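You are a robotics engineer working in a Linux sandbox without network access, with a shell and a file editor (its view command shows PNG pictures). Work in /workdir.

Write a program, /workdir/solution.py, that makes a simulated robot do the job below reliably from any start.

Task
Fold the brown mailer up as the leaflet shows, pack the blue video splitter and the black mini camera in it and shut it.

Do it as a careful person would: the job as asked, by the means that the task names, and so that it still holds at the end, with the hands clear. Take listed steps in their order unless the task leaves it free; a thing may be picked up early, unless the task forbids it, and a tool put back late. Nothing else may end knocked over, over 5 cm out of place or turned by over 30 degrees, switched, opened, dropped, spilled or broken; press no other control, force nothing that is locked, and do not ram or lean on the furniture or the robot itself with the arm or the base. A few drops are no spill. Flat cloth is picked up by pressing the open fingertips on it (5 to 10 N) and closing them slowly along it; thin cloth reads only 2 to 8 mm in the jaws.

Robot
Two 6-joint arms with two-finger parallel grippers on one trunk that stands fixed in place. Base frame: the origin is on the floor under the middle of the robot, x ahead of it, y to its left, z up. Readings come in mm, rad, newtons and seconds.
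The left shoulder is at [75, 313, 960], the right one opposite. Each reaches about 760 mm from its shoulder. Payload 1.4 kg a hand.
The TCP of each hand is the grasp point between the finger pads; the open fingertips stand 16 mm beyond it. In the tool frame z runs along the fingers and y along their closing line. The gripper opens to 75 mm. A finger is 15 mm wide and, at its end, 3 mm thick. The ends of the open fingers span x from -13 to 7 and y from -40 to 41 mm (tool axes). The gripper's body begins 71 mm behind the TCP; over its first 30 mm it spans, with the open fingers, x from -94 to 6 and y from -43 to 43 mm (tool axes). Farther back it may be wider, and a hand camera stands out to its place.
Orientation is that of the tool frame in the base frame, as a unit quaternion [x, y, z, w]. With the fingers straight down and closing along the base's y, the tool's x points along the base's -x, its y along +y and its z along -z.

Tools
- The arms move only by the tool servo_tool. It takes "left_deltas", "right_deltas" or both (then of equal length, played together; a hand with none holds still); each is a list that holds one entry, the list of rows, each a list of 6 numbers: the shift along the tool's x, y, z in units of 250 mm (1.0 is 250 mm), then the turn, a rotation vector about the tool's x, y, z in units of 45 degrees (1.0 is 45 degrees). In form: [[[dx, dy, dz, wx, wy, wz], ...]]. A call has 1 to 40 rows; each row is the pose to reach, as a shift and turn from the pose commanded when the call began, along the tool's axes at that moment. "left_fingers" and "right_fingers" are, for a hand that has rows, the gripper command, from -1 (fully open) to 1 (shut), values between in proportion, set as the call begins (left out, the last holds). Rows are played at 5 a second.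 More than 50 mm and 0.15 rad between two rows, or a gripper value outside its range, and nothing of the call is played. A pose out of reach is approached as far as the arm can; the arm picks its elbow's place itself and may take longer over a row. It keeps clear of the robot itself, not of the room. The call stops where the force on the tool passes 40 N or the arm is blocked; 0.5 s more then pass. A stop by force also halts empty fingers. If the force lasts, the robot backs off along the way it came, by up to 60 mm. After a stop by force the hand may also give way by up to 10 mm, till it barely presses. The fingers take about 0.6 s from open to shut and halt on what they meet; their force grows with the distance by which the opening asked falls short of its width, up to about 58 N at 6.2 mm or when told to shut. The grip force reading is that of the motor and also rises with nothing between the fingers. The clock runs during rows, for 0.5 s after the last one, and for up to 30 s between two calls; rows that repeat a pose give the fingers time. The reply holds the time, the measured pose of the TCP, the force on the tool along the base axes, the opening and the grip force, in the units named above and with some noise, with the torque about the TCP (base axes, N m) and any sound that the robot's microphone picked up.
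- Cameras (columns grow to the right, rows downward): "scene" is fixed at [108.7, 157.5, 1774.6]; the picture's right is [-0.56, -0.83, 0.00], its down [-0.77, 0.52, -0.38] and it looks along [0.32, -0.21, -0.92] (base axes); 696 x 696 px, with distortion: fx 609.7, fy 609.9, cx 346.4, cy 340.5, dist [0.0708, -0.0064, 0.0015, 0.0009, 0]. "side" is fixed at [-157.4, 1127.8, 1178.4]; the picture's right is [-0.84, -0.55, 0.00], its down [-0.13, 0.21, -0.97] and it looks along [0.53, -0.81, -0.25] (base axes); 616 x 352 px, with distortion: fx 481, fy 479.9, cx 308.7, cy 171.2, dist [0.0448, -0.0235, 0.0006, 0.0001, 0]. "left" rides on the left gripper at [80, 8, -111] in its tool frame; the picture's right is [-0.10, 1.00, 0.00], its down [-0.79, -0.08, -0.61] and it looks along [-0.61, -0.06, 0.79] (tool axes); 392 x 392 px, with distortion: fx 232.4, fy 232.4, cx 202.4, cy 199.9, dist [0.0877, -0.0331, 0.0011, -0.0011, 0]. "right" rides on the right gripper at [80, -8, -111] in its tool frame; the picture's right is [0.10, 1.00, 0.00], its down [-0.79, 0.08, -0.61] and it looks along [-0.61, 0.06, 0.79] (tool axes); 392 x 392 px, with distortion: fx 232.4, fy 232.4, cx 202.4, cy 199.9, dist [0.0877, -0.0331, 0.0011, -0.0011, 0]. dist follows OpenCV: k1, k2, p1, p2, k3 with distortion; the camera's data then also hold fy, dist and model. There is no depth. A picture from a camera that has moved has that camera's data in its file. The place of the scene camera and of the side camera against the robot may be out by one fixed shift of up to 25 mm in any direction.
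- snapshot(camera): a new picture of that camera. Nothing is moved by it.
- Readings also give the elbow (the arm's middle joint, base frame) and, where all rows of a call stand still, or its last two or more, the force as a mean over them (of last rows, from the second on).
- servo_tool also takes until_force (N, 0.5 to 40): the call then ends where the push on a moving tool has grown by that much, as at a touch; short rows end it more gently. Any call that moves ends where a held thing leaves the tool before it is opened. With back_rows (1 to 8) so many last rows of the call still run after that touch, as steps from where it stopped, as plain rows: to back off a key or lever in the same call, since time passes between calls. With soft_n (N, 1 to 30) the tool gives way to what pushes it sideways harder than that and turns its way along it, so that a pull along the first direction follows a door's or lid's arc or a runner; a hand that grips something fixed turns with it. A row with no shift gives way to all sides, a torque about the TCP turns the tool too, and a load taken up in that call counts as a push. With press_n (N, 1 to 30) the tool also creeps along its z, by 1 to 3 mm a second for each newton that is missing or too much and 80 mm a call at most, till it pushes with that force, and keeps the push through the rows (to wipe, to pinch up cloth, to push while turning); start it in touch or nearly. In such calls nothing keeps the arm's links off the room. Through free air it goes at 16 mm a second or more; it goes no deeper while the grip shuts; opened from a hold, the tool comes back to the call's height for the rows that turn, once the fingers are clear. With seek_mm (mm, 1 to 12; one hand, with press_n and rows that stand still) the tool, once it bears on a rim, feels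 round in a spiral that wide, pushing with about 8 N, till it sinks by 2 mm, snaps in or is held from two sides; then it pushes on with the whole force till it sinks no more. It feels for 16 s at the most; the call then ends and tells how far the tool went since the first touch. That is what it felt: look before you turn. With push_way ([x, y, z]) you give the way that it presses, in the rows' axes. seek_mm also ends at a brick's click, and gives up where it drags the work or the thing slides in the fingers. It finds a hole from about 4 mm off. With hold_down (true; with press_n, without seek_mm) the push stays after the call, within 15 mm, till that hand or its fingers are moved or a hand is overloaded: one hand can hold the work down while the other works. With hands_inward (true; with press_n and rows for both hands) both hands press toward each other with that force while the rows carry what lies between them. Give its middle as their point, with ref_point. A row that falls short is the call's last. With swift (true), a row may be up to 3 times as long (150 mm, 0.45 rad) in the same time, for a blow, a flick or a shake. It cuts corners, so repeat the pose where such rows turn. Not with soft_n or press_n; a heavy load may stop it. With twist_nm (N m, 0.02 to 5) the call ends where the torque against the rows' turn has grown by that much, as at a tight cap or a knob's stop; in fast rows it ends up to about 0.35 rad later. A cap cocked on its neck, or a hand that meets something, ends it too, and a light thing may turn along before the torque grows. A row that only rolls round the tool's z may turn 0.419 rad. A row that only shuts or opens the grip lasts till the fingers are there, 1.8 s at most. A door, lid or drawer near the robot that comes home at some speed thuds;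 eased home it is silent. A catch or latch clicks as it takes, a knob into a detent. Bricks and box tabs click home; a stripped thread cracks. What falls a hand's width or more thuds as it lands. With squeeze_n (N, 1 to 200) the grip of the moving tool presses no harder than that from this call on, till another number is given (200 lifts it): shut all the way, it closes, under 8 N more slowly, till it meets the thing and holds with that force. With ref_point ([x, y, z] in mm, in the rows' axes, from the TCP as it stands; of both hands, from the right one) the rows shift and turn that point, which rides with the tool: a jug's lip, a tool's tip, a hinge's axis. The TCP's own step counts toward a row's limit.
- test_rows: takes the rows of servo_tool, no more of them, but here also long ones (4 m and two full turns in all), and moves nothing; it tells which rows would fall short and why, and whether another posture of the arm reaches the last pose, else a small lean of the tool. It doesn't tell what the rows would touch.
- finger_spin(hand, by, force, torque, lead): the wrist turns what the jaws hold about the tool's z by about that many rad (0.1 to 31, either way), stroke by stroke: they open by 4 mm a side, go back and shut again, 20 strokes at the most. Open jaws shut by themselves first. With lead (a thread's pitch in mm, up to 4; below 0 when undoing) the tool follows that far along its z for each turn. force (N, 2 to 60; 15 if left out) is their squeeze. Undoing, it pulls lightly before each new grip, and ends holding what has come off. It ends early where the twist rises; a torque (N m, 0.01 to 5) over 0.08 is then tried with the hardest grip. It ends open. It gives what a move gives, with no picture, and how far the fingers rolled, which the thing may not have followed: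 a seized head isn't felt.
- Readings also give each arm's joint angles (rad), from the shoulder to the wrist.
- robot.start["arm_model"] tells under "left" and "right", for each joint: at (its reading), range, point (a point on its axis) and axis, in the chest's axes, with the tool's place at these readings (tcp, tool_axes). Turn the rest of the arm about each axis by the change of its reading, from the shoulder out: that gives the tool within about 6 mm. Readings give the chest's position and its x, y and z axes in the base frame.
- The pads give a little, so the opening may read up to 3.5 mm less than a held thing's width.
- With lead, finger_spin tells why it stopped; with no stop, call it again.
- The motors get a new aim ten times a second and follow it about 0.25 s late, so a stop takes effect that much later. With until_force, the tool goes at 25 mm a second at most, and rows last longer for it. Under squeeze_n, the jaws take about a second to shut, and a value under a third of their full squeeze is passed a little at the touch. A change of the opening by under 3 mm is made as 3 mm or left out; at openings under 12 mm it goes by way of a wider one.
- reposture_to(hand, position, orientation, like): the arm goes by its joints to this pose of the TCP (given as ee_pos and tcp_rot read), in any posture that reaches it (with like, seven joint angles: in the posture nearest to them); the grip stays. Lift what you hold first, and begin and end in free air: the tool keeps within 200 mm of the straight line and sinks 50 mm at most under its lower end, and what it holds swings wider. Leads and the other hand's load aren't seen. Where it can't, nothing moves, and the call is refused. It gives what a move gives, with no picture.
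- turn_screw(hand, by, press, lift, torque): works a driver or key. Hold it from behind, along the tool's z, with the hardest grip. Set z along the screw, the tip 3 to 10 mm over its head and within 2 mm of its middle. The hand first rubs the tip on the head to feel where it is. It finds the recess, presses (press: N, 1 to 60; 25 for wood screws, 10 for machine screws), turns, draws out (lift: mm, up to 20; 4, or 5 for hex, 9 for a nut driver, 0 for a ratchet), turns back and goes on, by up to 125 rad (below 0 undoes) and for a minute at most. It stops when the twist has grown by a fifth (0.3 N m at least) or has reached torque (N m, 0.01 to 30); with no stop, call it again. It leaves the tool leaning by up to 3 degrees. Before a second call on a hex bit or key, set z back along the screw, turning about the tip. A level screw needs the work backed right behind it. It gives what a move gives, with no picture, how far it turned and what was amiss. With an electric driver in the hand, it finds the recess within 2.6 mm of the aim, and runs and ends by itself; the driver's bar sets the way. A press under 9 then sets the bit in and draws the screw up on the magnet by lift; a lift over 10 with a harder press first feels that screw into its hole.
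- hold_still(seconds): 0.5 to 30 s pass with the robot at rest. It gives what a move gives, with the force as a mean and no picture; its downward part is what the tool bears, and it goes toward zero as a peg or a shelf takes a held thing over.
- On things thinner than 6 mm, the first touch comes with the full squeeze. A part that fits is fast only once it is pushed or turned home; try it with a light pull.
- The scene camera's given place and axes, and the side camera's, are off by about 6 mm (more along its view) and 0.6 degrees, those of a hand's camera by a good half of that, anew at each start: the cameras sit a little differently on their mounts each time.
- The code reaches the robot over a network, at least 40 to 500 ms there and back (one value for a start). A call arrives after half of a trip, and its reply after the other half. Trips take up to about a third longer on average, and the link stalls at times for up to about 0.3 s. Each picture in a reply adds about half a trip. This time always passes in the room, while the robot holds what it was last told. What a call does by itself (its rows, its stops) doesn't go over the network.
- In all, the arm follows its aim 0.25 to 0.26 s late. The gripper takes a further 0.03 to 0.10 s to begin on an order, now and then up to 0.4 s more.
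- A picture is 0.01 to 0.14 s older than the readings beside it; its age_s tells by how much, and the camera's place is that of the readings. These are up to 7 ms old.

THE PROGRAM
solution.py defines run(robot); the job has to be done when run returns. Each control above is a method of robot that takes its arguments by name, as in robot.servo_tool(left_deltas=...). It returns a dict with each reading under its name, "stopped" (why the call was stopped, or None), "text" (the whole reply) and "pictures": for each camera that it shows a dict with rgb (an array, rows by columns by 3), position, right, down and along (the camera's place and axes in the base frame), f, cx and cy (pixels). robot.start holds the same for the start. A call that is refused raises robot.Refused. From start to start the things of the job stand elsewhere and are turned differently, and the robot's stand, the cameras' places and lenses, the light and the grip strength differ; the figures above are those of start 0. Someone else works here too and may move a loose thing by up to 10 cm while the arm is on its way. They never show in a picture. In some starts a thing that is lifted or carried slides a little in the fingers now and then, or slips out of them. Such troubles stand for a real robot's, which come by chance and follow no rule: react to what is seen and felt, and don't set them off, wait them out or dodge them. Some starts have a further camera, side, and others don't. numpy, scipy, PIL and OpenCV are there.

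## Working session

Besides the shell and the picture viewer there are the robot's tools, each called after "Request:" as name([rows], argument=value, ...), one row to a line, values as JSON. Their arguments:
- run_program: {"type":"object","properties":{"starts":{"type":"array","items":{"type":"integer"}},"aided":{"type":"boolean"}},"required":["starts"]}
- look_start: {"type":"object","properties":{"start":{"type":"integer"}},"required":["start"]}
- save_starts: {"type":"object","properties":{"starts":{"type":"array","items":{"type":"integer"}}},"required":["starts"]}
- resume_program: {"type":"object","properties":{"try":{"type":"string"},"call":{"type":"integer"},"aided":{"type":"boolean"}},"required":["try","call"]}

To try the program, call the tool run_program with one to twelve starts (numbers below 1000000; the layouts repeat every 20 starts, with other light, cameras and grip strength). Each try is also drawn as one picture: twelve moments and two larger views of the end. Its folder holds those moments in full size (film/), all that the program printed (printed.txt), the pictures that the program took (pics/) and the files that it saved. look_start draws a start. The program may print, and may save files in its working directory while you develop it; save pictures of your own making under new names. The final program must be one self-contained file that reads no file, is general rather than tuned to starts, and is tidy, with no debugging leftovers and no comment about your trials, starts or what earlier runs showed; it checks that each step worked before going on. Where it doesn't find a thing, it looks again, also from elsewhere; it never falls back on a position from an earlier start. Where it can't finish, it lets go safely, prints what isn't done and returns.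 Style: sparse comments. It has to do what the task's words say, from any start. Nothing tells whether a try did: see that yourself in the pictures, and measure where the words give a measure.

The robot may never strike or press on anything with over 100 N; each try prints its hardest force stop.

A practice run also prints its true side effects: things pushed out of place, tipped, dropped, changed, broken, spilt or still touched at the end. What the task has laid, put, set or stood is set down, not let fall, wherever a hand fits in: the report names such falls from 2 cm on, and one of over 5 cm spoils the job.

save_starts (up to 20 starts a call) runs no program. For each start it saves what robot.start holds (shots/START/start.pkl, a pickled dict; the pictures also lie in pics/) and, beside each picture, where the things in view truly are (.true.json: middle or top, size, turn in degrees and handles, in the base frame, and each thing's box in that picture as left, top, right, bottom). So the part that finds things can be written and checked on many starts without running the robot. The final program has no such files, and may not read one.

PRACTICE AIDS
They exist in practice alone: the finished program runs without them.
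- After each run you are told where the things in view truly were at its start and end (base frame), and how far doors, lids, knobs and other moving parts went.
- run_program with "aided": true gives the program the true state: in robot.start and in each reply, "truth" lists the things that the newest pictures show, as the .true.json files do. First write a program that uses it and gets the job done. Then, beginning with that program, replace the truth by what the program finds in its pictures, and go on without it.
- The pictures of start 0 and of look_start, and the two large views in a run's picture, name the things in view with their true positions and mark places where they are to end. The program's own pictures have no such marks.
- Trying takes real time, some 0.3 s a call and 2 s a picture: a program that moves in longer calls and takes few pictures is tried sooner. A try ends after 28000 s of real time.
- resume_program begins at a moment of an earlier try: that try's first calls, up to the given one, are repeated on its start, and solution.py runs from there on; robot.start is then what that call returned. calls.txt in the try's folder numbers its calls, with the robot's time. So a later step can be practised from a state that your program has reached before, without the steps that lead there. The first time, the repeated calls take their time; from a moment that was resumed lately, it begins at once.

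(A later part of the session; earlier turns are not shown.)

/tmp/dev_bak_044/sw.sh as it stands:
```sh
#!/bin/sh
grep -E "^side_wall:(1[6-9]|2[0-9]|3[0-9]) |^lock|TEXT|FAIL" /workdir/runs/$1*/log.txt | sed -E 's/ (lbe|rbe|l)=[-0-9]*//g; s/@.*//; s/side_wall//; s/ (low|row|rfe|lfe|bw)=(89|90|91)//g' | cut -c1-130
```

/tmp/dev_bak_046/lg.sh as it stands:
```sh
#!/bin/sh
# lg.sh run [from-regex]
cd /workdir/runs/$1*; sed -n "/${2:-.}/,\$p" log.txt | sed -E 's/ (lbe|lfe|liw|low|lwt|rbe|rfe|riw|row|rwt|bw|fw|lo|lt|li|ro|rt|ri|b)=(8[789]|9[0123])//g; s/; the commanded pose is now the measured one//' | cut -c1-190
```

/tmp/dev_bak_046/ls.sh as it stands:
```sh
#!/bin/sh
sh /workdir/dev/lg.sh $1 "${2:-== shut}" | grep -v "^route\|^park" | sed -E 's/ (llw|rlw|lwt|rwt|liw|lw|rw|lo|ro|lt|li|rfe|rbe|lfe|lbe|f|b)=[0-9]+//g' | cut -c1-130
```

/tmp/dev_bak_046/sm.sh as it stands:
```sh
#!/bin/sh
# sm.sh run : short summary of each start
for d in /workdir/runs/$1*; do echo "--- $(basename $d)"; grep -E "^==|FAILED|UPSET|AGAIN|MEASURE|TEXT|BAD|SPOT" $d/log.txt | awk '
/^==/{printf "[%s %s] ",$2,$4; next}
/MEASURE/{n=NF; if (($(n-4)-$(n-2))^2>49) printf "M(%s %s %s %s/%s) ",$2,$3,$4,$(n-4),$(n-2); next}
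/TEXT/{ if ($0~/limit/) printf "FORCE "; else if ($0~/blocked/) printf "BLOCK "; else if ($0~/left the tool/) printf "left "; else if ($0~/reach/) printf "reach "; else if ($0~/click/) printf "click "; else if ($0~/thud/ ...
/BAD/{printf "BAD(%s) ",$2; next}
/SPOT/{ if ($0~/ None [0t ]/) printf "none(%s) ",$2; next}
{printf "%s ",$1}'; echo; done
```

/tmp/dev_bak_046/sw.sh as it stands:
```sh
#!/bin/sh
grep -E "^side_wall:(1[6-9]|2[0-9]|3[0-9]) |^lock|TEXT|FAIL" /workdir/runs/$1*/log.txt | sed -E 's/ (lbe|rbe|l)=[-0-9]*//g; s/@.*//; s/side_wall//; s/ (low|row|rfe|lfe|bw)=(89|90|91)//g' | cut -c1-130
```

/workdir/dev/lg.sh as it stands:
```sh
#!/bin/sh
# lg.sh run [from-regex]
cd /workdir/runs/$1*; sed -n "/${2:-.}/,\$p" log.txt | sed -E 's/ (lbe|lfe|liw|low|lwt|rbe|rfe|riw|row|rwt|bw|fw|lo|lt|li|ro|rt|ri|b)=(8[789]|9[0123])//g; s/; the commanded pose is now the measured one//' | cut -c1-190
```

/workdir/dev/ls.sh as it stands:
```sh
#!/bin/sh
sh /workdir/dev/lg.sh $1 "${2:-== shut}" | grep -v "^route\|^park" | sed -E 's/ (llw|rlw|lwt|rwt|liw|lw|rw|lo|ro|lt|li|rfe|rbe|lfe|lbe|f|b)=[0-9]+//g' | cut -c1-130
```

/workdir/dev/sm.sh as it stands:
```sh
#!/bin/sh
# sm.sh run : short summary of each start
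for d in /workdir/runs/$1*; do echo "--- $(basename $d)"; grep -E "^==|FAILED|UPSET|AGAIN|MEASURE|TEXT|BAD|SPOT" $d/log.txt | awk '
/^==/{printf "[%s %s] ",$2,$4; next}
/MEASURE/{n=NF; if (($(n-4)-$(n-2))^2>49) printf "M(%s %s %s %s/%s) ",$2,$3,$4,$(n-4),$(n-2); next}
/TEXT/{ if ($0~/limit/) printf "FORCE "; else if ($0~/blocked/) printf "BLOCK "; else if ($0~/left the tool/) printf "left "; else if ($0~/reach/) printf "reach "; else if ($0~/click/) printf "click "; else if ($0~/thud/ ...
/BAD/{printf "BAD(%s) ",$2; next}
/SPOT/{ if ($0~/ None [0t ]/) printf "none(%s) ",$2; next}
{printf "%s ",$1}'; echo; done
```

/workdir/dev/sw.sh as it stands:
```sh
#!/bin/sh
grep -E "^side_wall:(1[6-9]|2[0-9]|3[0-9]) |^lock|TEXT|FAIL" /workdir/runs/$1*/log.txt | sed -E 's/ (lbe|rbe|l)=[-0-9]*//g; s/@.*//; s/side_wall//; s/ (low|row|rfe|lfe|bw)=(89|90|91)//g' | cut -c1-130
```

```bash
cd /workdir; sh dev/sm.sh 049 | sed -E 's/M\((left left|right right) outer 2[0-9]\/nan\) //g; s/none\(scene\) //g; s/ [0-9]+\]/]/g' | cut -c1-260; sh dev/ls.sh 049_start340 "== wings" | cut -c1-140 | head -0; sh dev/lg.sh 049_start340 "== wings" | sed -E 's/ (lwt|rwt|liw|lo|ro|lt|li|rfe|rbe|lfe|lbe|b|rt|ri)=[0-9]+//g' | cut -c1-150 | grep -v "^route\|^park"
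```

```text
--- 049_start334
[survey] [clearC] AGAIN [clearS] [earR] [earL] [square] [front] [fears] [hold] [sides] click click [splitter] AGAIN AGAIN [camera] [wings] [flap] [tuckw] AGAIN [shut] AGAIN M(scene lid 90 90/nan) [end] 
--- 049_start335
[survey] [clearC] [clearS] [earR] [earL] [square] [front] [fears] [hold] [sides] click click [splitter] [camera] [wings] [flap] [tuckw] AGAIN [shut] AGAIN M(scene lid 88 88/nan) [end] 
--- 049_start337
[survey] [clearC] AGAIN [clearS] AGAIN AGAIN [earR] [earL] [square] [front] [fears] [hold] [sides] click click [splitter] [camera] [wings] [flap] [tuckw] AGAIN [shut] AGAIN M(scene lid 90 90/nan) [end] 
--- 049_start338
[survey] [clearC] AGAIN [clearS] [earR] [earL] [square] [front] [fears] [hold] [sides] click click BLOCK [splitter] [camera] [wings] [flap] [tuckw] AGAIN [shut] AGAIN M(scene lid 91 91/nan) [end] 
--- 049_start339
[survey] [clearC] [clearS] AGAIN [earR] [earL] [square] [front] [fears] [hold] [sides] click click [splitter] [camera] [wings] [flap] [tuckw] AGAIN [shut] AGAIN M(scene lid 88 88/nan) [end] 
--- 049_start340
[survey] [clearC] AGAIN [clearS] AGAIN [earR] [earL] [square] [front] [fears] [hold] [sides] click click [splitter] [camera] [wings] [flap] [tuckw] BAD(scene) AGAIN AGAIN FAILED [fail] UPSET [end] 
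--- 049_start341
[survey] [clearC] [clearS] [earR] [earL] [square] [front] [fears] [hold] [sides] click click BLOCK [splitter] [camera] AGAIN left AGAIN [wings] [flap] [tuckw] AGAIN [shut] AGAIN M(scene lid 89 89/nan) [end] 
--- 049_start342
[survey] [clearC] [clearS] AGAIN AGAIN [earR] [earL] [square] [front] [fears] [hold] [sides] click click BLOCK [splitter] [camera] [wings] [flap] [tuckw] AGAIN [shut] AGAIN M(scene lid 88 88/nan) [end] 
--- 049_start343
[survey] [clearC] [clearS] [earR] [earL] [square] [front] [fears] [hold] [sides] FORCE click click BLOCK [splitter] [camera] [wings] [flap] [tuckw] AGAIN [shut] AGAIN M(scene lid 88 88/nan) [end] 
--- 049_start344
[survey] [clearC] AGAIN [clearS] [earR] [earL] [square] [front] [fears] [hold] [sides] click click [splitter] [camera] [wings] [flap] [tuckw] AGAIN [shut] AGAIN M(scene lid 89 89/nan) [end] 
--- 049_start345
[survey] [clearC] AGAIN [clearS] [earR] [earL] [square] [front] BAD(left) BAD(left) [fears] BAD(left) BAD(scene) UPSET BAD(left) BAD(scene) UPSET [hold] [sides] click click [splitter] [camera] [wings] [flap] [tuckw] AGAIN [shut] AGAIN M(scene lid 89 89/nan) [e
--- 049_start346
[survey] [clearC] [clearS] AGAIN [earR] [earL] [square] [front] [fears] [hold] [sides] FORCE click click [splitter] AGAIN [camera] [wings] [flap] [tuckw] AGAIN [shut] AGAIN M(scene lid 92 92/nan) [end] 
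== wings call 276 wall 1017
unpark:1 #277 497s L -106,-150,243 e3,0,-2 F-2,-3,-2 w75/0 l=-0 @401,95,-88
  see left OK 212 222 pose 402.7,100.9,-87.5 moved -2.2,2.8,-0.1 f=89
crease_win:5 #281 504s L -134,62,140 e-1,1,-2 F-1,2,1 w50/0 l=-0 @401,95,-88
crease_win:6 #282 506s L -132,61,141 e1,-0,-0 F-0,0,0 w2/59 l=-1 @400,95,-88
unpark:1 #283 508s R 293,-167,242 e-1,-1,-3 F1,-3,-2 w75/0 l=-1 @400,95,-88
  see right OK 217 230 pose 402.0,99.2,-86.9 moved -0.7,-1.7,0.5 f=89
crease_win:5 #287 516s R 133,60,141 e0,-1,-0 F1,1,1 w50/0 l=-1 @400,95,-88
crease_win:6 #288 518s R 133,60,139 e0,-1,-2 F0,-1,2 w2/58 l=-1 @400,95,-88
crease_win:7 #289 520s L -119,32,143 e-1,1,0 F-1,3,1 w2/58 | R 117,30,141 e-0,-1,-2 F-1,3,0 w2/58 l=-1 llw=54 rlw=55 @399,95,-87
crease_win:9 #290 523s L -89,26,143 e-0,0,0 F-2,-3,0 w2/58 l=-1 llw=102 rlw=55 @399,95,-87
crease_win:10 #291 526s L -119,34,142 e-1,2,0 F-0,-3,1 w2/58 l=-1 llw=55 rlw=55 @400,95,-88
crease_win:9 #292 528s R 87,26,142 e-2,0,-0 F3,-2,0 w2/58 l=-1 llw=55 rlw=103 @401,95,-87
crease_win:10 #293 531s R 118,32,141 e0,1,-1 F-0,-1,-1 w2/58 l=-1 llw=55 rlw=56 @401,95,-87
crease_win:11 #294 532s L -119,34,142 e-1,2,0 F0,-0,1 w18/0 | R 119,32,141 e1,1,-1 F-1,1,-0 w18/0 l=-1 llw=52 rlw=52 @401,95,-87
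crease_win:12 #295 533s L -145,1,189 e-0,0,2 F1,2,-1 w18/0 | R 144,2,189 e-0,0,2 F-1,0,0 w18/0 llw=52 rlw=52 @401,95,-87
  see left OK 383 413 pose 404.7,101.0,-87.1 moved 2.7,1.8,-0.1 f=90 lw=50 rw=51
  see left OK 395 422 pose 405.1,101.1,-87.1 moved 0.4,0.1,0.0 f=90 lw=56 rw=51
  MEASURE left left wing 56 true 52 lead 10.1
  see right OK 386 423 pose 404.3,98.0,-87.2 moved -0.8,-3.1,-0.2 f=91 lw=56 rw=51
  see right OK 414 455 pose 404.6,99.0,-87.3 moved 0.3,1.1,-0.0 f=91 lw=56 rw=55
  MEASURE right right wing 55 true 52 lead 8.3
== flap call 299 wall 1109
  see right OK 146 193 pose 403.7,100.7,-86.3 moved -1.0,1.7,1.0 f=91 lw=56 rw=54
crease_fla:4 #303 543s R 106,-8,49 e1,0,-1 F-1,-1,2 w45/0 l=-1 llw=52 rlw=52 @401,95,-87
crease_fla:5 #304 544s R 106,-8,48 e1,-0,-2 F1,-1,1 w9/58 l=-1 llw=52 rlw=52 @401,95,-87
crease_fla:6 #305 546s R 106,-9,47 e1,-1,-3 F-2,-0,10 w9/58 l=-1 llw=52 rlw=52 @401,95,-87
crease_fla:10 #307 550s L -53,63,213 e-1,-1,-2 F-1,-1,1 w56/0 l=-1 llw=52 rlw=52 @401,95,-87
crease_fla:11 #308 552s L -52,58,209 e0,-6,-5 F-1,-2,2 w2/58 l=0 llw=52 rlw=52 tf=15 @401,95,-87
crease_fla:13 #309 555s L -55,92,176 e-3,4,5 F-0,-3,5 w2/58 bw=84 l=-20 llw=52 rlw=52 tf=107 @401,95,-87
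crease_fla:14 #310 557s L -53,33,202 e-1,1,-1 F1,2,-0 w2/58 | R 105,-7,48 e0,1,-2 F0,-1,2 w9/58 l=1 llw=52 rlw=50 tf=51 @401,96,-87
crease_fla:15 #311 558s L -52,33,203 e-0,1,-0 F1,2,-1 w22/0 | R 105,-7,48 e0,1,-2 F-0,-0,2 w35/0 l=-4 llw=52 rlw=49 tf=51 @401,96,-87
crease_fla:16 #312 559s L -92,-3,232 e-1,1,2 F2,2,1 w22/0 | R 104,-24,106 e-1,0,1 F0,0,-2 w35/0 l=-4 llw=52 rlw=49 tf=51 @401,96,-87
watch:1 #313 564s L -150,1,215 e-0,1,-0 F0,-5,-2 w68/0 | R 151,-1,214 e1,-1,-1 F0,-4,-0 w68/0 l=-4 llw=52 rlw=49 tf=51 @401,96,-87
  see left OK 352 365 pose 401.9,102.1,-86.0 moved -1.7,1.4,0.3 f=91 f=52 lw=55 rw=54
  see left OK 340 353 pose 401.7,102.1,-86.0 moved -0.2,-0.0,0.1 f=92 f=51 lw=55 rw=53
  MEASURE left flap 51 true 51 lead 13.9
== tuckw call 315 wall 1176
watch:1 #316 567s L -150,-1,215 e0,-1,0 F1,2,0 w68/0 | R 150,-0,214 e0,-0,-1 F2,-4,-1 w68/0 l=-4 llw=52 rlw=49 tf=51 @401,96,-87
  see left OK 407 440 pose 402.4,101.1,-85.7 moved 0.6,-1.0,0.3 f=92 f=51 lw=58 rw=53
  CHOSE left ('lid', 'left wing') 0,58 true -4,52
  see right OK 472 556 pose 400.6,101.8,-86.1 moved -1.7,0.7,-0.4 f=92 l=8 f=63 lw=56 rw=57
  CHOSE right ('lid', 'right wing') 8,57 true -4,49
tuck_wings:10 #321 574s L -122,43,213 e0,0,-1 F-1,-4,-1 w68/0 l=-4 llw=52 rlw=49 tf=51 @401,96,-87
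tuck_wings:10 #322 578s R 124,42,213 e1,-1,-1 F0,-1,-0 w68/0 l=-4 llw=52 rlw=49 tf=51 @401,96,-87
tuck_wings:11 #323 579s L -123,42,163 e0,-1,-1 F0,-1,2 w68/0 | R 124,43,163 e1,0,-2 F-1,-0,1 w68/0 l=-4 llw=52 rlw=49 tf=52 @401,96,-87
tuck_wings:13 #324 581s L -114,55,161 e-22,12,-1 F-10,1,5 w68/0 | R 115,55,163 e24,12,1 F9,-2,2 w68/0 l=-8 llw=46 rlw=46 tf=59 @401,96,-87 tilt 2
tuck_wings:13 #325 583s L -112,68,158 e-38,26,3 F-16,3,6 w68/0 | R 114,68,160 e39,26,5 F14,-3,4 w67/0 l=-8 llw=40 rlw=39 tf=65 @402,96,-87 tilt 6
tuck_wings:15 #326 585s L -113,63,156 e-40,36,14 F-13,3,8 w68/0 | R 113,61,158 e41,33,16 F14,3,10 w68/0 l=-8 llw=37 rlw=39 tf=68 @401,96,-87 tilt 4
tuck_wings:15 #327 586s L -110,46,142 e-38,39,13 F-13,2,5 w68/0 | R 110,56,152 e38,49,23 F16,2,9 w67/0 l=-8 llw=31 rlw=29 tf=73 @401,95,-85
tuck_wings:15 #328 588s L -70,-20,107 e1,-6,-4 F-0,0,1 w68/0 | R 61,-22,115 e-10,-8,4 F-0,-0,1 w68/0 l=-4 llw=40 rlw=40 @395,105,-83
tuck_wings:20 #329 592s L -101,-36,75 e-4,-6,-9 F-0,0,1 w68/0 | R 105,-37,69 e8,-7,-15 F-0,1,1 w68/0 llw=40 rlw=40 @395,105,-83
tuck_wings:21 #330 595s L -131,-16,199 e0,-1,2 F-0,-3,-2 w68/0 | R 132,-15,197 e0,-1,0 F1,-1,-2 w68/0 l=-4 llw=40 rlw=40 tf=55 @395,105,-83
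  see scene BAD 207 377 pose 400.6,101.8,-86.1 moved 0.0,0.0,0.0 f=92 l=38 f=63 lw=87 rw=87
  AGAIN tuckw
watch:1 #332 597s L -150,-1,214 e-0,-1,-1 F1,-2,-2 w68/0 | R 151,-1,214 e1,-1,-1 F-1,-3,-1 w68/0 l=-4 llw=40 rlw=40 tf=55 @395,105,-83
  see left OK 292 324 pose 395.6,110.5,-82.5 moved -5.0,8.6,3.5 f=92 l=-10 f=63 lw=53 rw=81
  CHOSE left ('lid', 'left wing') -10,53 true -4,40
  see right OK 419 515 pose 396.5,110.3,-82.3 moved 0.9,-0.2,0.2 f=92 l=5 f=68 lw=38 rw=53
  CHOSE right ('lid', 'right wing') 5,53 true -4,40
tuck_wings:10 #337 605s L -122,49,215 e0,2,-0 F-1,-3,-2 w68/0 l=-4 llw=40 rlw=40 tf=55 @395,105,-83
tuck_wings:10 #338 608s R 123,47,215 e0,-0,-0 F-1,2,1 w68/0 l=-4 llw=40 rlw=40 tf=55 @395,105,-83
tuck_wings:11 #339 610s L -122,46,164 e0,-1,-1 F-0,-0,2 w68/0 | R 123,46,165 e0,-0,-0 F0,0,1 w68/0 l=-4 llw=40 rlw=40 tf=55 @396,105,-83
tuck_wings:13 #340 612s L -114,58,161 e-23,11,-1 F-10,1,4 w68/0 | R 115,58,163 e24,11,1 F9,-4,2 w68/0 l=-9 llw=40 rlw=42 tf=61 @397,104,-83 tilt 2
tuck_wings:13 #341 613s L -112,70,158 e-38,25,2 F-15,1,5 w67/0 | R 113,70,161 e39,24,5 F14,-2,6 w67/0 l=-9 llw=40 rlw=39 tf=67 @397,104,-83 tilt 6
tuck_wings:15 #342 615s L -112,64,155 e-39,37,13 F-14,2,8 w68/0 | R 113,62,158 e40,35,16 F14,4,8 w67/0 l=-12 llw=32 rlw=34 tf=73 @397,104,-83 tilt 2
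tuck_wings:15 #343 617s L -109,55,150 e-37,48,21 F-12,1,8 w68/0 | R 111,47,147 e39,41,17 F14,0,6 w67/0 l=-8 llw=27 rlw=33 tf=76 @397,103,-83
tuck_wings:15 #344 619s L -107,25,122 e-36,40,11 F-17,-2,8 w67/0 | R 109,21,119 e37,35,7 F15,2,5 w67/0 llw=27 rlw=20 @398,104,-84
tuck_wings:20 #345 623s L -101,-37,74 e-4,-6,-9 F-0,-1,2 w68/0 | R 106,-37,69 e8,-6,-14 F-0,0,1 w68/0 llw=40 rlw=38 @397,104,-84
tuck_wings:21 #346 626s L -132,-15,198 e-1,-0,2 F1,-4,-1 w68/0 | R 131,-15,196 e-0,-0,0 F0,-1,-2 w68/0 l=4 llw=40 rlw=38 tf=55 @397,104,-84
  see scene OK 284 414 pose 399.2,109.8,-82.7 moved 2.7,-0.5,-0.3 f=91 l=51 f=67 lw=87 rw=78
  AGAIN tuckw
watch:1 #348 628s L -151,-1,213 e-1,-1,-2 F0,-2,-2 w68/0 | R 151,-1,214 e1,-1,-1 F0,-4,-2 w68/0 l=4 llw=40 rlw=38 tf=55 @397,104,-84
  see left OK 349 431 pose 399.3,106.9,-82.4 moved 0.0,-2.9,0.3 f=92 l=19 f=58 lw=83 rw=78
  CHOSE left ('lid', 'left wing') 19,83 true 4,40
  see right OK 440 528 pose 397.9,110.0,-83.4 moved -1.3,3.1,-0.9 f=92 l=20 f=53 lw=84 rw=52
  CHOSE right ('lid', 'right wing') 20,52 true 4,38
FAILED
== fail call 352 wall 1258
  UPSET ('left', 'right')
back_off:6 #353 635s L -151,-0,215 e0,1,0 F-2,1,1 w75/0 | R 151,2,214 e-1,-0,0 F1,-2,-0 w75/0 l=4 llw=40 rlw=38 tf=55 @397,104,-84
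back_off:7 #354 636s L -165,-4,242 e-1,-0,1 F-0,1,0 w75/0 | R 165,-0,240 e-0,0,-1 F0,-2,-3 w75/0 l=4 llw=40 rlw=38 tf=55 @397,104,-84
back_off:8 #355 637s L -166,-4,242 e-1,-0,1 F0,1,-1 w75/0 | R 165,-0,240 e-0,0,-0 F-0,-1,-1 w75/0 l=4 llw=40 rlw=38 tf=55 @397,104,-84
== end call 359 wall 1266
```

```bash
cd /workdir && sh dev/sw.sh 049_start343 | head -24;  sh dev/sw.sh 049_start339 | head -24
```

```text
:16 #163 266s L -104,35,127 e4,3,2 F-3,-1,0 w0/35 liw=6 low=88 lwt=7 rfe=94 row=14 
:18 #164 268s L -77,39,104 e7,5,7 F-2,-1,3 w0/35 lfe=93 liw=13 lwt=36 rfe=94 row=14 
:19 #165 269s L -108,34,94 e3,0,0 F1,2,1 w60/0 lfe=93 liw=10 lwt=51 rfe=94 row=14 
:20 #166 271s L -98,28,31 e2,-6,-7 F0,-1,3 w60/0 liw=66 low=88 lwt=79 rfe=94 row=14 
:21 #167 272s L -98,30,29 e3,-4,-4 F-1,-1,1 w42/0 liw=72 low=88 lwt=80 rfe=94 row=14 
   TEXT ['stopped in row 3 (right hand): the force on the tool passed its limit at 40 N (the readings are from after the stop); th
lock:6 #168 273s L -103,32,30 e0,0,0 F-0,-1,-0 w8/50 liw=109 lwt=71 rfe=94 row=14 
lock:11 #169 274s R 102,16,27 e-3,-3,-2 F1,-1,15 w2/50 liw=109 lwt=71 rfe=94 row=14 
lock:11 #170 276s L -107,27,21 e-2,-7,2 F-2,-12,35 w8/50 liw=109 lwt=72 rfe=94 row=14 
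lock:12 #171 278s L -103,33,30 e4,5,4 F-0,1,-1 w8/50 liw=109 lwt=72 rfe=94 row=14 
lock:13 #172 280s L -106,34,33 e-1,-0,0 F-0,-1,-3 w31/0 liw=108 lwt=71 rfe=94 row=14 
lock:6 #173 281s L -104,34,33 e1,-0,1 F-1,-2,2 w8/50 liw=109 lwt=71 rfe=94 row=14 
lock:7 #174 282s L -104,34,33 e1,0,1 F-1,-2,3 w9/8 liw=109 lwt=71 rfe=94 row=14 
   TEXT ['heard: click, click']
lock:8 #175 284s L -106,30,20 e-1,-4,-1 F-1,-3,25 w9/9 bw=88 liw=97 lwt=83 rfe=94 row=14 
lock:11 #176 286s L -108,27,15 e-3,-7,-4 F1,-3,32 w9/8 bw=88 liw=94 lwt=86 rfe=94 row=14 
lock:12 #177 288s L -103,34,25 e5,7,6 F3,5,-0 w9/9 bw=88 liw=93 lwt=88 rfe=94 row=14 
lock:13 #178 289s L -106,33,33 e-1,-1,-0 F0,-0,-2 w30/0 liw=92 lwt=87 rfe=94 row=14 
:23 #179 290s L -105,-9,51 e-0,-1,1 F1,3,-3 w30/0 liw=92 lwt=87 rfe=94 row=14 
:16 #193 315s R 103,35,130 e-5,3,4 F5,-4,0 w0/35 fw=91 liw=93 lwt=87 riw=6 row=88 rwt=7 
:18 #194 316s R 77,40,107 e-7,6,10 F4,-2,2 w0/35 liw=93 lwt=87 rfe=93 riw=13 rwt=32 
:19 #195 318s R 108,35,96 e-3,1,2 F-2,2,1 w60/0 liw=93 lwt=87 rfe=93 riw=10 rwt=51 
:20 #196 320s R 95,33,36 e-5,-1,-2 F0,-1,4 w60/0 bw=88 liw=93 lwt=87 rfe=92 riw=41 rwt=98 
:21 #197 321s R 93,34,35 e-8,0,2 F-0,-1,3 w42/0 bw=88 liw=93 lwt=87 riw=46 rwt=98 
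:16 #178 329s L -104,35,129 e5,3,3 F-1,-2,0 w0/36 liw=6 low=88 lwt=7 row=15 
:18 #179 330s L -76,38,103 e8,4,6 F-1,1,3 w0/37 lfe=93 liw=13 lwt=38 row=15 
:19 #180 332s L -107,35,96 e4,1,2 F-0,0,0 w60/0 lfe=93 liw=9 lwt=49 row=15 
:20 #181 334s L -97,29,32 e3,-5,-6 F1,2,2 w60/1 bw=88 lfe=93 liw=75 lwt=69 row=15 
:21 #182 335s L -97,31,30 e4,-3,-3 F1,0,2 w42/1 bw=88 liw=80 low=88 lwt=70 row=15 
lock:6 #183 337s L -105,31,30 e0,-3,-2 F0,-0,2 w8/51 liw=107 lwt=73 row=15 
lock:7 #184 338s L -105,31,30 e0,-3,-2 F-0,0,2 w9/9 liw=107 lwt=73 row=15 
   TEXT ['heard: click, click']
lock:8 #185 340s L -106,26,18 e-1,-8,-3 F-1,-3,26 w9/10 liw=99 lwt=82 row=15 
lock:11 #186 342s L -109,23,14 e-4,-11,-5 F-1,-2,31 w9/9 liw=90 lwt=90 row=15 
lock:12 #187 344s L -104,31,26 e4,8,8 F0,2,1 w10/5 liw=90 lwt=90 row=15 
lock:13 #188 345s L -104,35,35 e1,1,2 F1,-1,-2 w30/0 liw=89 lwt=90 row=15 
:23 #189 347s L -103,-10,50 e2,-2,-0 F-0,1,-1 w30/0 liw=89 lwt=90 row=15 
:16 #203 375s R 103,34,129 e-5,2,3 F5,-3,0 w0/40 liw=90 lwt=90 riw=6 row=88 rwt=7 
:18 #204 376s R 75,38,105 e-9,4,8 F4,-2,2 w0/40 liw=90 lwt=90 rfe=92 riw=13 rwt=38 
:19 #205 378s R 107,35,95 e-4,1,1 F-1,2,1 w60/0 liw=90 lwt=90 rfe=92 riw=9 rwt=54 
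:20 #206 380s R 96,32,35 e-4,-2,-3 F2,-2,3 w61/0 bw=88 liw=90 lwt=90 rfe=92 riw=42 rwt=98 
:21 #207 381s R 94,34,34 e-7,-0,1 F0,-1,3 w41/0 bw=88 liw=90 lwt=90 riw=47 rwt=98 
lock:6 #208 383s R 102,36,37 e-3,2,5 F0,0,2 w8/51 liw=90 lwt=91 riw=109 rwt=71 
lock:7 #209 384s R 102,37,37 e-3,3,5 F0,-0,2 w9/8 liw=90 lwt=91 riw=109 rwt=71 
   TEXT ['heard: click, click']
lock:8 #210 386s R 104,30,20 e-1,-4,-1 F1,-1,21 w10/5 liw=90 lwt=90 riw=90 rwt=90 
lock:11 #211 388s R 106,26,13 e1,-8,-6 F0,-0,27 w10/5 liw=90 lwt=90 riw=90 rwt=90 
lock:12 #212 390s R 101,34,28 e-5,8,11 F-2,4,3 w10/5 liw=90 lwt=90 riw=90 rwt=90 
```

```bash
cd /workdir/dev; wc -l p*.py; cat p6_lid.py p7_job.py
```

```text
   52 p0_head.py
  199 p1_arm.py
  298 p2_eye.py
  180 p3_base.py
  173 p3_job.py
  173 p3_old.py
  291 p4_fold.py
  242 p5_pack.py
  166 p6_lid.py
   45 p7_job.py
    5 pic.py
 1824 total


# ---------------------------------------------------------------- shutting

HINGE = vec(0, 59, 69.5)
LID, SPAN = 114.3, 68
WING_STATES = (0, 53), (12, 60), (23, 25), (38, 10), (25, 87), (40, 87)
LID_STATES = (89, 90), (76, 100), (62, 45), (50, 56), (40, 54), (30, 54)


class Closer(Packer):
    def on_wing(self, h, lid, wing, point):
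        """A point given from a wing's crease (out, behind, along), and the wing's turn."""
        s = SIDE[h]
        turn = rx(lid) @ rz(-s * wing)
        return HINGE + 97 * s * U + turn @ (vec(*point) * (s, 1, 1)), turn

    def wing_pose(self, h, wing, back=0):
        p, turn = self.on_wing(h, self.belief.fold('lid'), wing, (36, 0, 72))
        O = turn @ stance(h, 90, 0, 43)
        return p - back * O[:, 2], O

    def crease_wings(self):
        rest = {h: self.belief.fold(h + ' wing') for h in HANDS}
        for h in HANDS:
            self.route(h, *self.world(*self.wing_pose(h, rest[h], 60))[:2], 50)
            self.check(h)
            self.go({h: [self.wing_pose(h, rest[h], 40), self.wing_pose(h, rest[h])]}, step=20)
            self.pinch(h)
        self.go({h: [self.wing_pose(h, w) for w in np.linspace(rest[h], 55, 4)] for h in HANDS})
        for h in HANDS:
            self.go({h: [self.wing_pose(h, w) for w in (70, 85, 103)]}, rest=2)
            self.go({h: [self.wing_pose(h, w) for w in (80, 55)]})
        self.go({}, {h: 18 for h in HANDS}, rest=1)
        self.go({h: [self.wing_pose(h, 52, 60)] for h in HANDS})
        self.belief.expect({h + ' wing': 50 for h in HANDS}, 6)
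        return min(self.measure(h, h + ' wing', 0, 80) for h in HANDS) > 38

    def flap_pose(self, lid, flap, back=0, push=0):
        O = rx(lid + flap) @ stance('left', 90, 0, 40)
        p = HINGE + rx(lid) @ (LID * Z) + rx(lid + flap) @ (-52, 0, 33)
        return p - back * O[:, 2], O, push * rx(lid) @ V

    def watch(self):
        self.go({h: [((150 * SIDE[h], 0, 215), stance(h, 15, 6, 27))] for h in HANDS}, {h: SPAN for h in HANDS}, rest=1)

    def crease_flap(self):
        h, o = 'left', 'right'
        self.route(o, *self.world(*self.side_pose(o, 55))[:2], 45)
        self.check(o)
        self.go({o: [self.side_pose(o, 35), self.side_pose(o)]}, step=20)
        self.pinch(o, 5)
        self.go({o: [(*self.side_pose(o), -8 * Z)]})
        lean = max(18 - self.belief.fold('flap'), 0)
        lid, flap = self.belief.fold('lid') - .3 * lean, self.belief.fold('flap') + 1.3 * lean
        self.route(h, *self.world(*self.flap_pose(lid, flap, 65))[:2], 56)
        self.go({h: [self.flap_pose(lid, flap, 45), self.flap_pose(lid, flap)]}, step=20)
        self.pinch(h)
        rolls = (0, 20, 0, 2), (-4, 40, 0, 3), (-12, 60, 0, 4), (-20, 80, 0, 4), (-28, 100, 0, 4), (-33, 113, 0, 4)
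        self.go({h: [self.flap_pose(*roll) for roll in rolls if roll[1] > flap]}, rest=2)
        self.go({h: [self.flap_pose(*angles) for angles in ((-20, 85), (-8, 62), (0, 54))], o: [self.side_pose(o)]})
        self.go({}, {h: 22, o: 35}, rest=1)
        self.go({h: [self.flap_pose(0, 54, 60)], o: [self.side_pose(o, 55)]})
        self.belief.expect({'flap': 52, 'lid': 0}, 5)
        self.watch()
        return self.measure(h, 'flap', 0, 66) > 35

    def astride_wing(self, h, lid, wing, height, behind=0, push=NONE):
        """A hand with one fingertip on the wing's outer face and the other behind the lid."""
        s, O = SIDE[h], stance(h, -42, 10, 17) @ ry(.5 * max(lid, 0))
        across = SPAN * O[:, 1] * np.sign(O[1, 1])
        depth = across[1] - behind - np.interp(lid, (0, 25), (6, 2))
        outer = vec(s * (98.5 + depth / np.tan(np.radians(wing))), -depth, height)
        return HINGE + rx(lid) @ (outer + across / 2 - 7 * O[:, 0]), rx(lid) @ O, rx(lid) @ (vec(*push) * (-s, -1, -1))

    def tuck_wings(self):
        self.watch()
        wings = [self.choose(h, ('lid', h + ' wing'), WING_STATES)[1] for h in HANDS]
        lid = self.belief.fold('lid')
        if lid > 17:
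            if min(wings) < 70:
                raise Failed('tuck the wings in')
            return True
        for h in HANDS:
            p, O, _ = self.astride_wing(h, lid, 36, 86, 9)
            self.go({h: [(p + (25 * SIDE[h], -40, 70), stance(h, 20, 15, 25)), (p + 50 * Z, O)]})
        self.go({h: [self.astride_wing(h, lid, 36, 86, 9)] for h in HANDS}, step=15)
        for rows in (((50, 86, 9), (70, 83, 9, (1.4, 0, .5))), ((85, 80, 8, (2.4, 0, 1)), (100, 77, 7, (3.4, 0, 1.5)))):
            self.go({h: [self.astride_wing(h, lid, *row) for row in rows] for h in HANDS}, step=8, rest=1)
        for rows in (((lid, 73), (6, 70), (14, 68)), ((22, 68), (30, 69)), ((40, 72), (50, 75))):
            self.go({h: [self.astride_wing(h, a, 100, height, 0, (3.2, 1.2, 2)) for a, height in rows] for h in HANDS}, step=8, rest=1)
        held = {h: self.astride_wing(h, 50, 100, 75) for h in HANDS}

        def beside(h, lid, push, out=26):
            return held[h][0] + out * SIDE[h] * U + (rx(lid) - rx(50)) @ (97 * Z), held[h][1], rx(lid) @ vec(0, -1, -.7) * push
        self.go({h: [beside(h, 52, 1.5), beside(h, 60, 2), beside(h, 69, 2)] for h in HANDS}, step=8, rest=10)
        self.go({h: [beside(h, 45, 0), (held[h][0] + (60 * SIDE[h], 0, 85), stance(h, 0, 25, 25))] for h in HANDS}, step=20)
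        self.belief.expect({h + ' wing': 87 for h in HANDS}, 4)
        self.belief.expect({'lid': 38}, 8)
        self.see('scene', 40, 10)

    def cage(self, jaws, *rows, rest=1):
        """Moves the left hand with one fingertip on the lid and the other on the flap, tilted back against the lid."""
        def pose(lid, height, tilt, gap=0, ahead=0, down=0):
            turn = rx(max(lid - tilt, -8))
            p = HINGE + rx(lid) @ (12, 1.5 + gap, height) - turn @ V * jaws / 2
            return p, turn @ stance('left', 90, 0, 14), rx(lid) @ (0, -ahead, -down)
        self.go({'left': [pose(*row) for row in rows]}, {'left': jaws}, step=8, rest=rest)

    def felt_flap(self):
        """The flap's angle, from where the fingertips on it and on the lid are."""
        arm = self.arm['left']
        rear, front = (self.local(arm.tip + s * (arm.width / 2 - 1.5) * arm.R[:, 1]) - HINGE for s in (1, -1))
        _, v, z = rx(np.degrees(np.arctan2(rear[1], rear[2]))) @ front - LID * Z
        return np.degrees(np.arctan2(-v, z)) % 360

    def pin_pose(self, z, force=0):
        """The right fingertips over the side wall, where they hold the mailer down."""
        return (103.5 + .4 * (z - 71), 8, z), stance('right', 0, 10, 30), -force * Z

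    def lid_state(self):
        h = 'right'
        if self.parked(h):
            self.route(h, *self.world(*self.pin_pose(150))[:2])
        self.go({h: [self.pin_pose(150), self.pin_pose(125)]}, {h: 0}, rest=1)
        return self.choose(h, ('lid', 'flap'), LID_STATES)

    def tuck_flap(self):
        """Squeezes the flap in against the lid, and brings both down behind the front wall."""
        h, lid = 'left', self.belief.fold('lid')
        self.cage(75, (lid, 90, 46, 17), (20 + lid / 2, 66, 50, 1, .5, 5))
        self.cage(75, (43, 60, 49, 0, .3, 7.5))
        self.go({}, {h: 65}, rest=2)
        self.cage(65, (43, 54, 43, 0, 1.8, 5.5))
        for jaws in (56, 51, 46):
            self.go({}, {h: jaws}, rest=2)
            if self.felt_flap() > 112:
                self.cage(jaws, (55, 54, 37, 0, 5, 5.3), (64, 55, 42, 0, 7, 4.5))
                self.cage(jaws, (74, 58, 64, 0, 7.5, 2))
                self.cage(75, (79, 58, 75, 0, 7, 1.5))
                return self.cage(75, (91, 60, 88, 0, 12), rest=10)

    def shut(self):
        h, o, away = 'left', 'right', ((-90, -20, 215), stance('left', 60, 10, 15))
        lid, flap = self.lid_state()
        if lid > 84:
            self.park(*HANDS)
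            return self.measure('scene', 'lid', 50, 95) > 80
        if lid > 56 and flap < 75:
            raise Failed('tuck the flap in')
        self.go({o: [self.pin_pose(z) for z in (85, 76, 71)] + [self.pin_pose(70, 3)]}, step=10, rest=1)
        self.go({o: [self.pin_pose(71, 22)]}, rest=1)
        if self.tip(o)[2] < 55:
            raise Upset
        self.unpark(h)
        self.go({h: [away]}, {h: 75})
        self.cage(75, (min(lid, 46), 118, 46, 32))
        self.check(h)
        if lid > 56:
            self.cage(75, (lid, 85, lid, 25), (lid, 85, lid, 0, 2), (91, 85, 88, 0, 12), rest=25)
        else:
            self.tuck_flap()
        p, O = self.aim(h)
        self.go({h: [(p, O)]}, {h: 75}, rest=1)
        self.go({h: [(p + 20 * Z, O), ((*p[:2], 200), O), away]}, step=30)
        self.go({o: [self.pin_pose(72)]})


class Job(Closer):
    def steps(self):
        """What is achieved, how, the hands that draw back after an upset, and the number of tries."""
        return [('find the mailer', self.survey, HANDS, 2),
                ('move ' + CAMERA.name + ' clear', lambda: self.clear_way(CAMERA), ['left'], 7),
                ('move ' + SPLITTER.name + ' clear', lambda: self.clear_way(SPLITTER), ['right'], 7),
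                ('fold the right back ear', lambda: self.back_ear('right'), HANDS, 5),
                ('fold the left back ear', lambda: self.back_ear('left'), HANDS, 5),
                ('raise the back wall', self.square_up, HANDS, 3),
                ('raise the front wall', self.front_wall, ['left'], 5),
                ('fold the front ears', self.front_ears, HANDS, 1),
                ('hold the back wall upright', self.hold_back_wall, HANDS, 3),
                ('lock the side walls', self.side_walls, HANDS, 1),
                ('pack ' + SPLITTER.name, lambda: self.pack(SPLITTER), ['right'], 7),
                ('pack ' + CAMERA.name, lambda: self.pack(CAMERA), ['left'], 7),
                ('fold the wings', self.crease_wings, HANDS, 3),
                ('fold the flap', self.crease_flap, HANDS, 3),
                ('tuck the wings in', self.tuck_wings, HANDS, 5),
                ('shut the lid', self.shut, HANDS, 7)]

    def let_go(self):
        self.back_off(*HANDS)
        for h in HANDS:
            if self.holds(h):
                self.set_aside(h, self.world((230 * SIDE[h], 125 * (not self.folded), 0), DOWN)[0], self.belief.x[2])
        self.park(*HANDS)

    def work(self):
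        steps = self.steps()
        try:
            while steps:
                what, step, hands, tries = steps[0]
                self.insist(what, step, *hands, tries=tries)
                steps.pop(0)
            print('The mailer is packed and shut.')
        except (Failed, self.body.robot.Refused) as error:
            print(f'Stopped at: {error}. Not done:', ', '.join(step[0] for step in steps))
            with suppress(Upset, self.body.robot.Refused):
                self.let_go()


def run(robot):
    Job(robot).work()
```

```bash
cd /workdir/dev; cat p3_base.py
```

```text
# ---------------------------------------------------------------- looking and moving in the mailer's frame

SIDE = {'left': -1, 'right': 1}
OTHER = {'left': 'right', 'right': 'left'}
NONE = np.zeros(3)
PARK = {h: vec(200, 470 * SIGN[h], 985) for h in HANDS}
READY = {h: vec(250, 200 * SIGN[h], 985) for h in HANDS}


def stance(h, yaw=0, front=0, out=0):
    """Hand orientation in the mailer's frame: its camera turned from the front outward, leaning to the front and outward."""
    s = SIDE[h]
    return ry(s * out) @ rx(front) @ rz(s * yaw - 90) @ np.diag([1., -1, -1])


def spoke(way, angle):
    return way * np.cos(np.radians(angle)) + Z * np.sin(np.radians(angle))


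class Worker:
    def __init__(self, robot):
        self.body, self.belief = Body(robot), Belief()
        self.arm = self.body.arm

    def world(self, p, O, f=NONE, *own):
        origin, turn = self.belief.frame()
        return (origin + turn @ np.array(p, float), turn @ O, (np.reshape(f, (-1, 3)) @ turn.T).ravel(), *own)

    def local(self, p):
        origin, turn = self.belief.frame()
        return (p - origin) @ turn

    def tip(self, h):
        return self.local(self.arm[h].tip)

    def aim(self, h):
        return self.local(self.arm[h].aim[0]), self.belief.frame()[1].T @ self.arm[h].aim[1]

    def go(self, ways, jaws=None, **options):
        return self.body.move({h: [self.world(*w) for w in way] for h, way in ways.items()}, jaws, **options)

    def lean(self, h, points, yaw=0, out=0, least=0):
        """The least lean to the front at which the hand reaches all these points."""
        margin = lambda front: min(ik(h, *self.world(p, stance(h, yaw, front, out))[:2])[1] for p in points)
        leans = range(least, 56, 4)
        return next((a for a in leans if margin(a) > .12), max(leans, key=margin))

    def up(self, h, z=100):
        p, O = self.aim(h)
        return [((p[0], p[1], max(z, p[2])), O)]

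    def see(self, name, shift=0, turn=0, view=None):
        """Takes a picture and fits the mailer to it, allowing for this much shift and turn."""
        belief = self.belief
        view = view or View(self.body.look(name))
        q = self.arm[name].q if name in HANDS else None
        if name in HANDS:
            self.arm[name].anchor()
            belief.reset(slice(ERRORS[name].stop - 6, ERRORS[name].stop), 0, SLACK)
        belief.stir(min(shift, 6) + .5, min(turn, 3) + .3)
        good = lambda fit: len(fit[2]) > max(40, .6 * len(fit[3]))
        fit = belief.match(view, name, q, belief.x)
        if not good(fit) or shift > 6:
            kept, spread = belief.x, belief.P.copy()
            belief.stir(8, 3)
            for guess in belief.sweep(view, name, q, max(shift, 40), max(turn, 14)):
                belief.x = guess
                fit = max(fit, belief.match(view, name, q, guess), key=lambda f: len(f[2]) - 8 * (f is not fit))
            belief.x, belief.P = kept, spread
        self.last = (view, name, q, fit)
        if good(fit):
            belief.x, belief.P = fit[:2]
            for h in HANDS:
                self.arm[h].correct(belief.x[ERRORS[h]])
        return good(fit)

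    def check(self, h):
        """Looks from a hand before it touches the mailer, which must be about where it was."""
        before = self.belief.x[POSE].copy()
        if not (self.see(h, 3, 1) or self.see('scene', 110, 25)) or np.abs((self.belief.x[POSE] - before) * (1, 1, 2)).max() > 25:
            raise Upset

    def measure(self, name, panel, low, high):
        """The angle of a fold that may lie anywhere in this range."""
        belief, view = self.belief, View(self.body.look(name))
        self.see(name, 5, 2, view)
        q = self.arm[name].q if name in HANDS else None
        angle, self.lead = belief.scan(view, name, q, belief.x, panel, np.arange(low, high + 1, 3.))
        belief.expect({panel: angle}, 3)
        if not self.see(name, view=view) and name in HANDS:
            self.see('scene', 110, 25)
            return self.measure('scene', panel, low, high)
        return belief.fold(panel)

    def choose(self, h, panels, states):
        """Looks from a hand, and fits the one of these sets of angles that explains the picture best."""
        belief, view = self.belief, View(self.body.look(h))
        belief.stir(3, 1)

        def agreement(folds):
            belief.expect(folds)
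            _, _, found, in_sight = belief.match(view, h, self.arm[h].q, belief.x)
            return 2 * len(found) - len(in_sight)
        belief.expect(max((dict(zip(panels, state)) for state in states), key=agreement))
        if not self.see(h, 3, 1, view):
            self.see('scene', 110, 25)
            raise Upset
        return [belief.fold(panel) for panel in panels]

    def parked(self, h):
        return np.linalg.norm(self.arm[h].tip - PARK[h]) < 30

    def unpark(self, *hands):
        self.body.move({h: [(READY[h], DOWN, NONE)] for h in hands if self.parked(h)})

    def survey(self):
        self.body.move({h: [(PARK[h], DOWN, NONE)] for h in HANDS}, {h: 75 for h in HANDS}, rest=1)
        scene = View(self.body.look('scene'))
        for camera in ('scene', 'scene', 'left', 'right'):
            if camera in HANDS:
                self.unpark(*HANDS)
            self.belief.reset(POSE, (370, 0, -90), vec(30, 30, 5))
            if self.see(camera, 180, 60):
                break
        else:
            raise Failed('the mailer was not found')
        for h in HANDS:
            s = SIDE[h]
            self.unpark(h)
            O = stance(h, 0, self.lean(h, [(85 * s, 15, 150)]), 0)
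            self.go({h: [((85 * s, 15, 150), O)]}, rest=1)
            view = View(self.body.look(h))
            self.belief.gauge(view, h, self.arm[h].q, self.arm[h].width)
            if not self.see(h, view=view):
                self.see('scene', 110, 25)
            if h == 'left':
                self.go({h: [((-150, 30, 150), stance(h, 0, 10, 5))]})
        self.edge = scene.table_end(*self.belief.camera(scene, 'scene', None, self.belief.x)) or self.belief.x[1] - 300
        return True

    def rise(self, *hands, z=110):
        self.go({h: self.up(h, z) for h in hands if self.aim(h)[0][2] < z - 30})

    def back_off(self, *hands):
        """Takes the load off these hands, frees what they pinch and draws them back."""
        hands = [h for h in hands if not self.parked(h)]
        for h in hands:
            self.arm[h].halt()
        loose = {h: max(self.arm[h].width + 8, 30) for h in hands if self.arm[h].width > 1 and not self.holds(h)}
        self.go({h: [self.aim(h)] for h in hands}, loose, rest=3)
        self.go({h: [(self.aim(h)[0] - 30 * self.aim(h)[1][:, 2], self.aim(h)[1])] for h in hands}, step=20)
        self.go({h: self.up(h, 140) for h in hands}, step=25, rest=1)

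    def insist(self, what, step, *hands, tries=4):
        """Repeats a step until it reports success."""
        upset = False
        for _ in range(tries):
            try:
                if upset:
                    self.back_off(*hands)
                upset = False
                if step():
                    return
            except Upset:
                upset = True
        raise Failed(what)

    def holds(self, h):
        return 15 < self.arm[h].width < 56 and self.arm[h].grip > 15

    def pinch(self, h, least=1):
        self.go({}, {h: 0}, rest=3)
        if not least < self.arm[h].width < least + 8:
            self.go({}, {h: 40}, rest=2)
            raise Upset

    def pressing(self, u, v, O, force):
        return [((u, v, 100), O), ((u, v, 22), O), ((u, v, 6), O, NONE, 8), ((u, v, 3), O, -force * Z, 8)]
```

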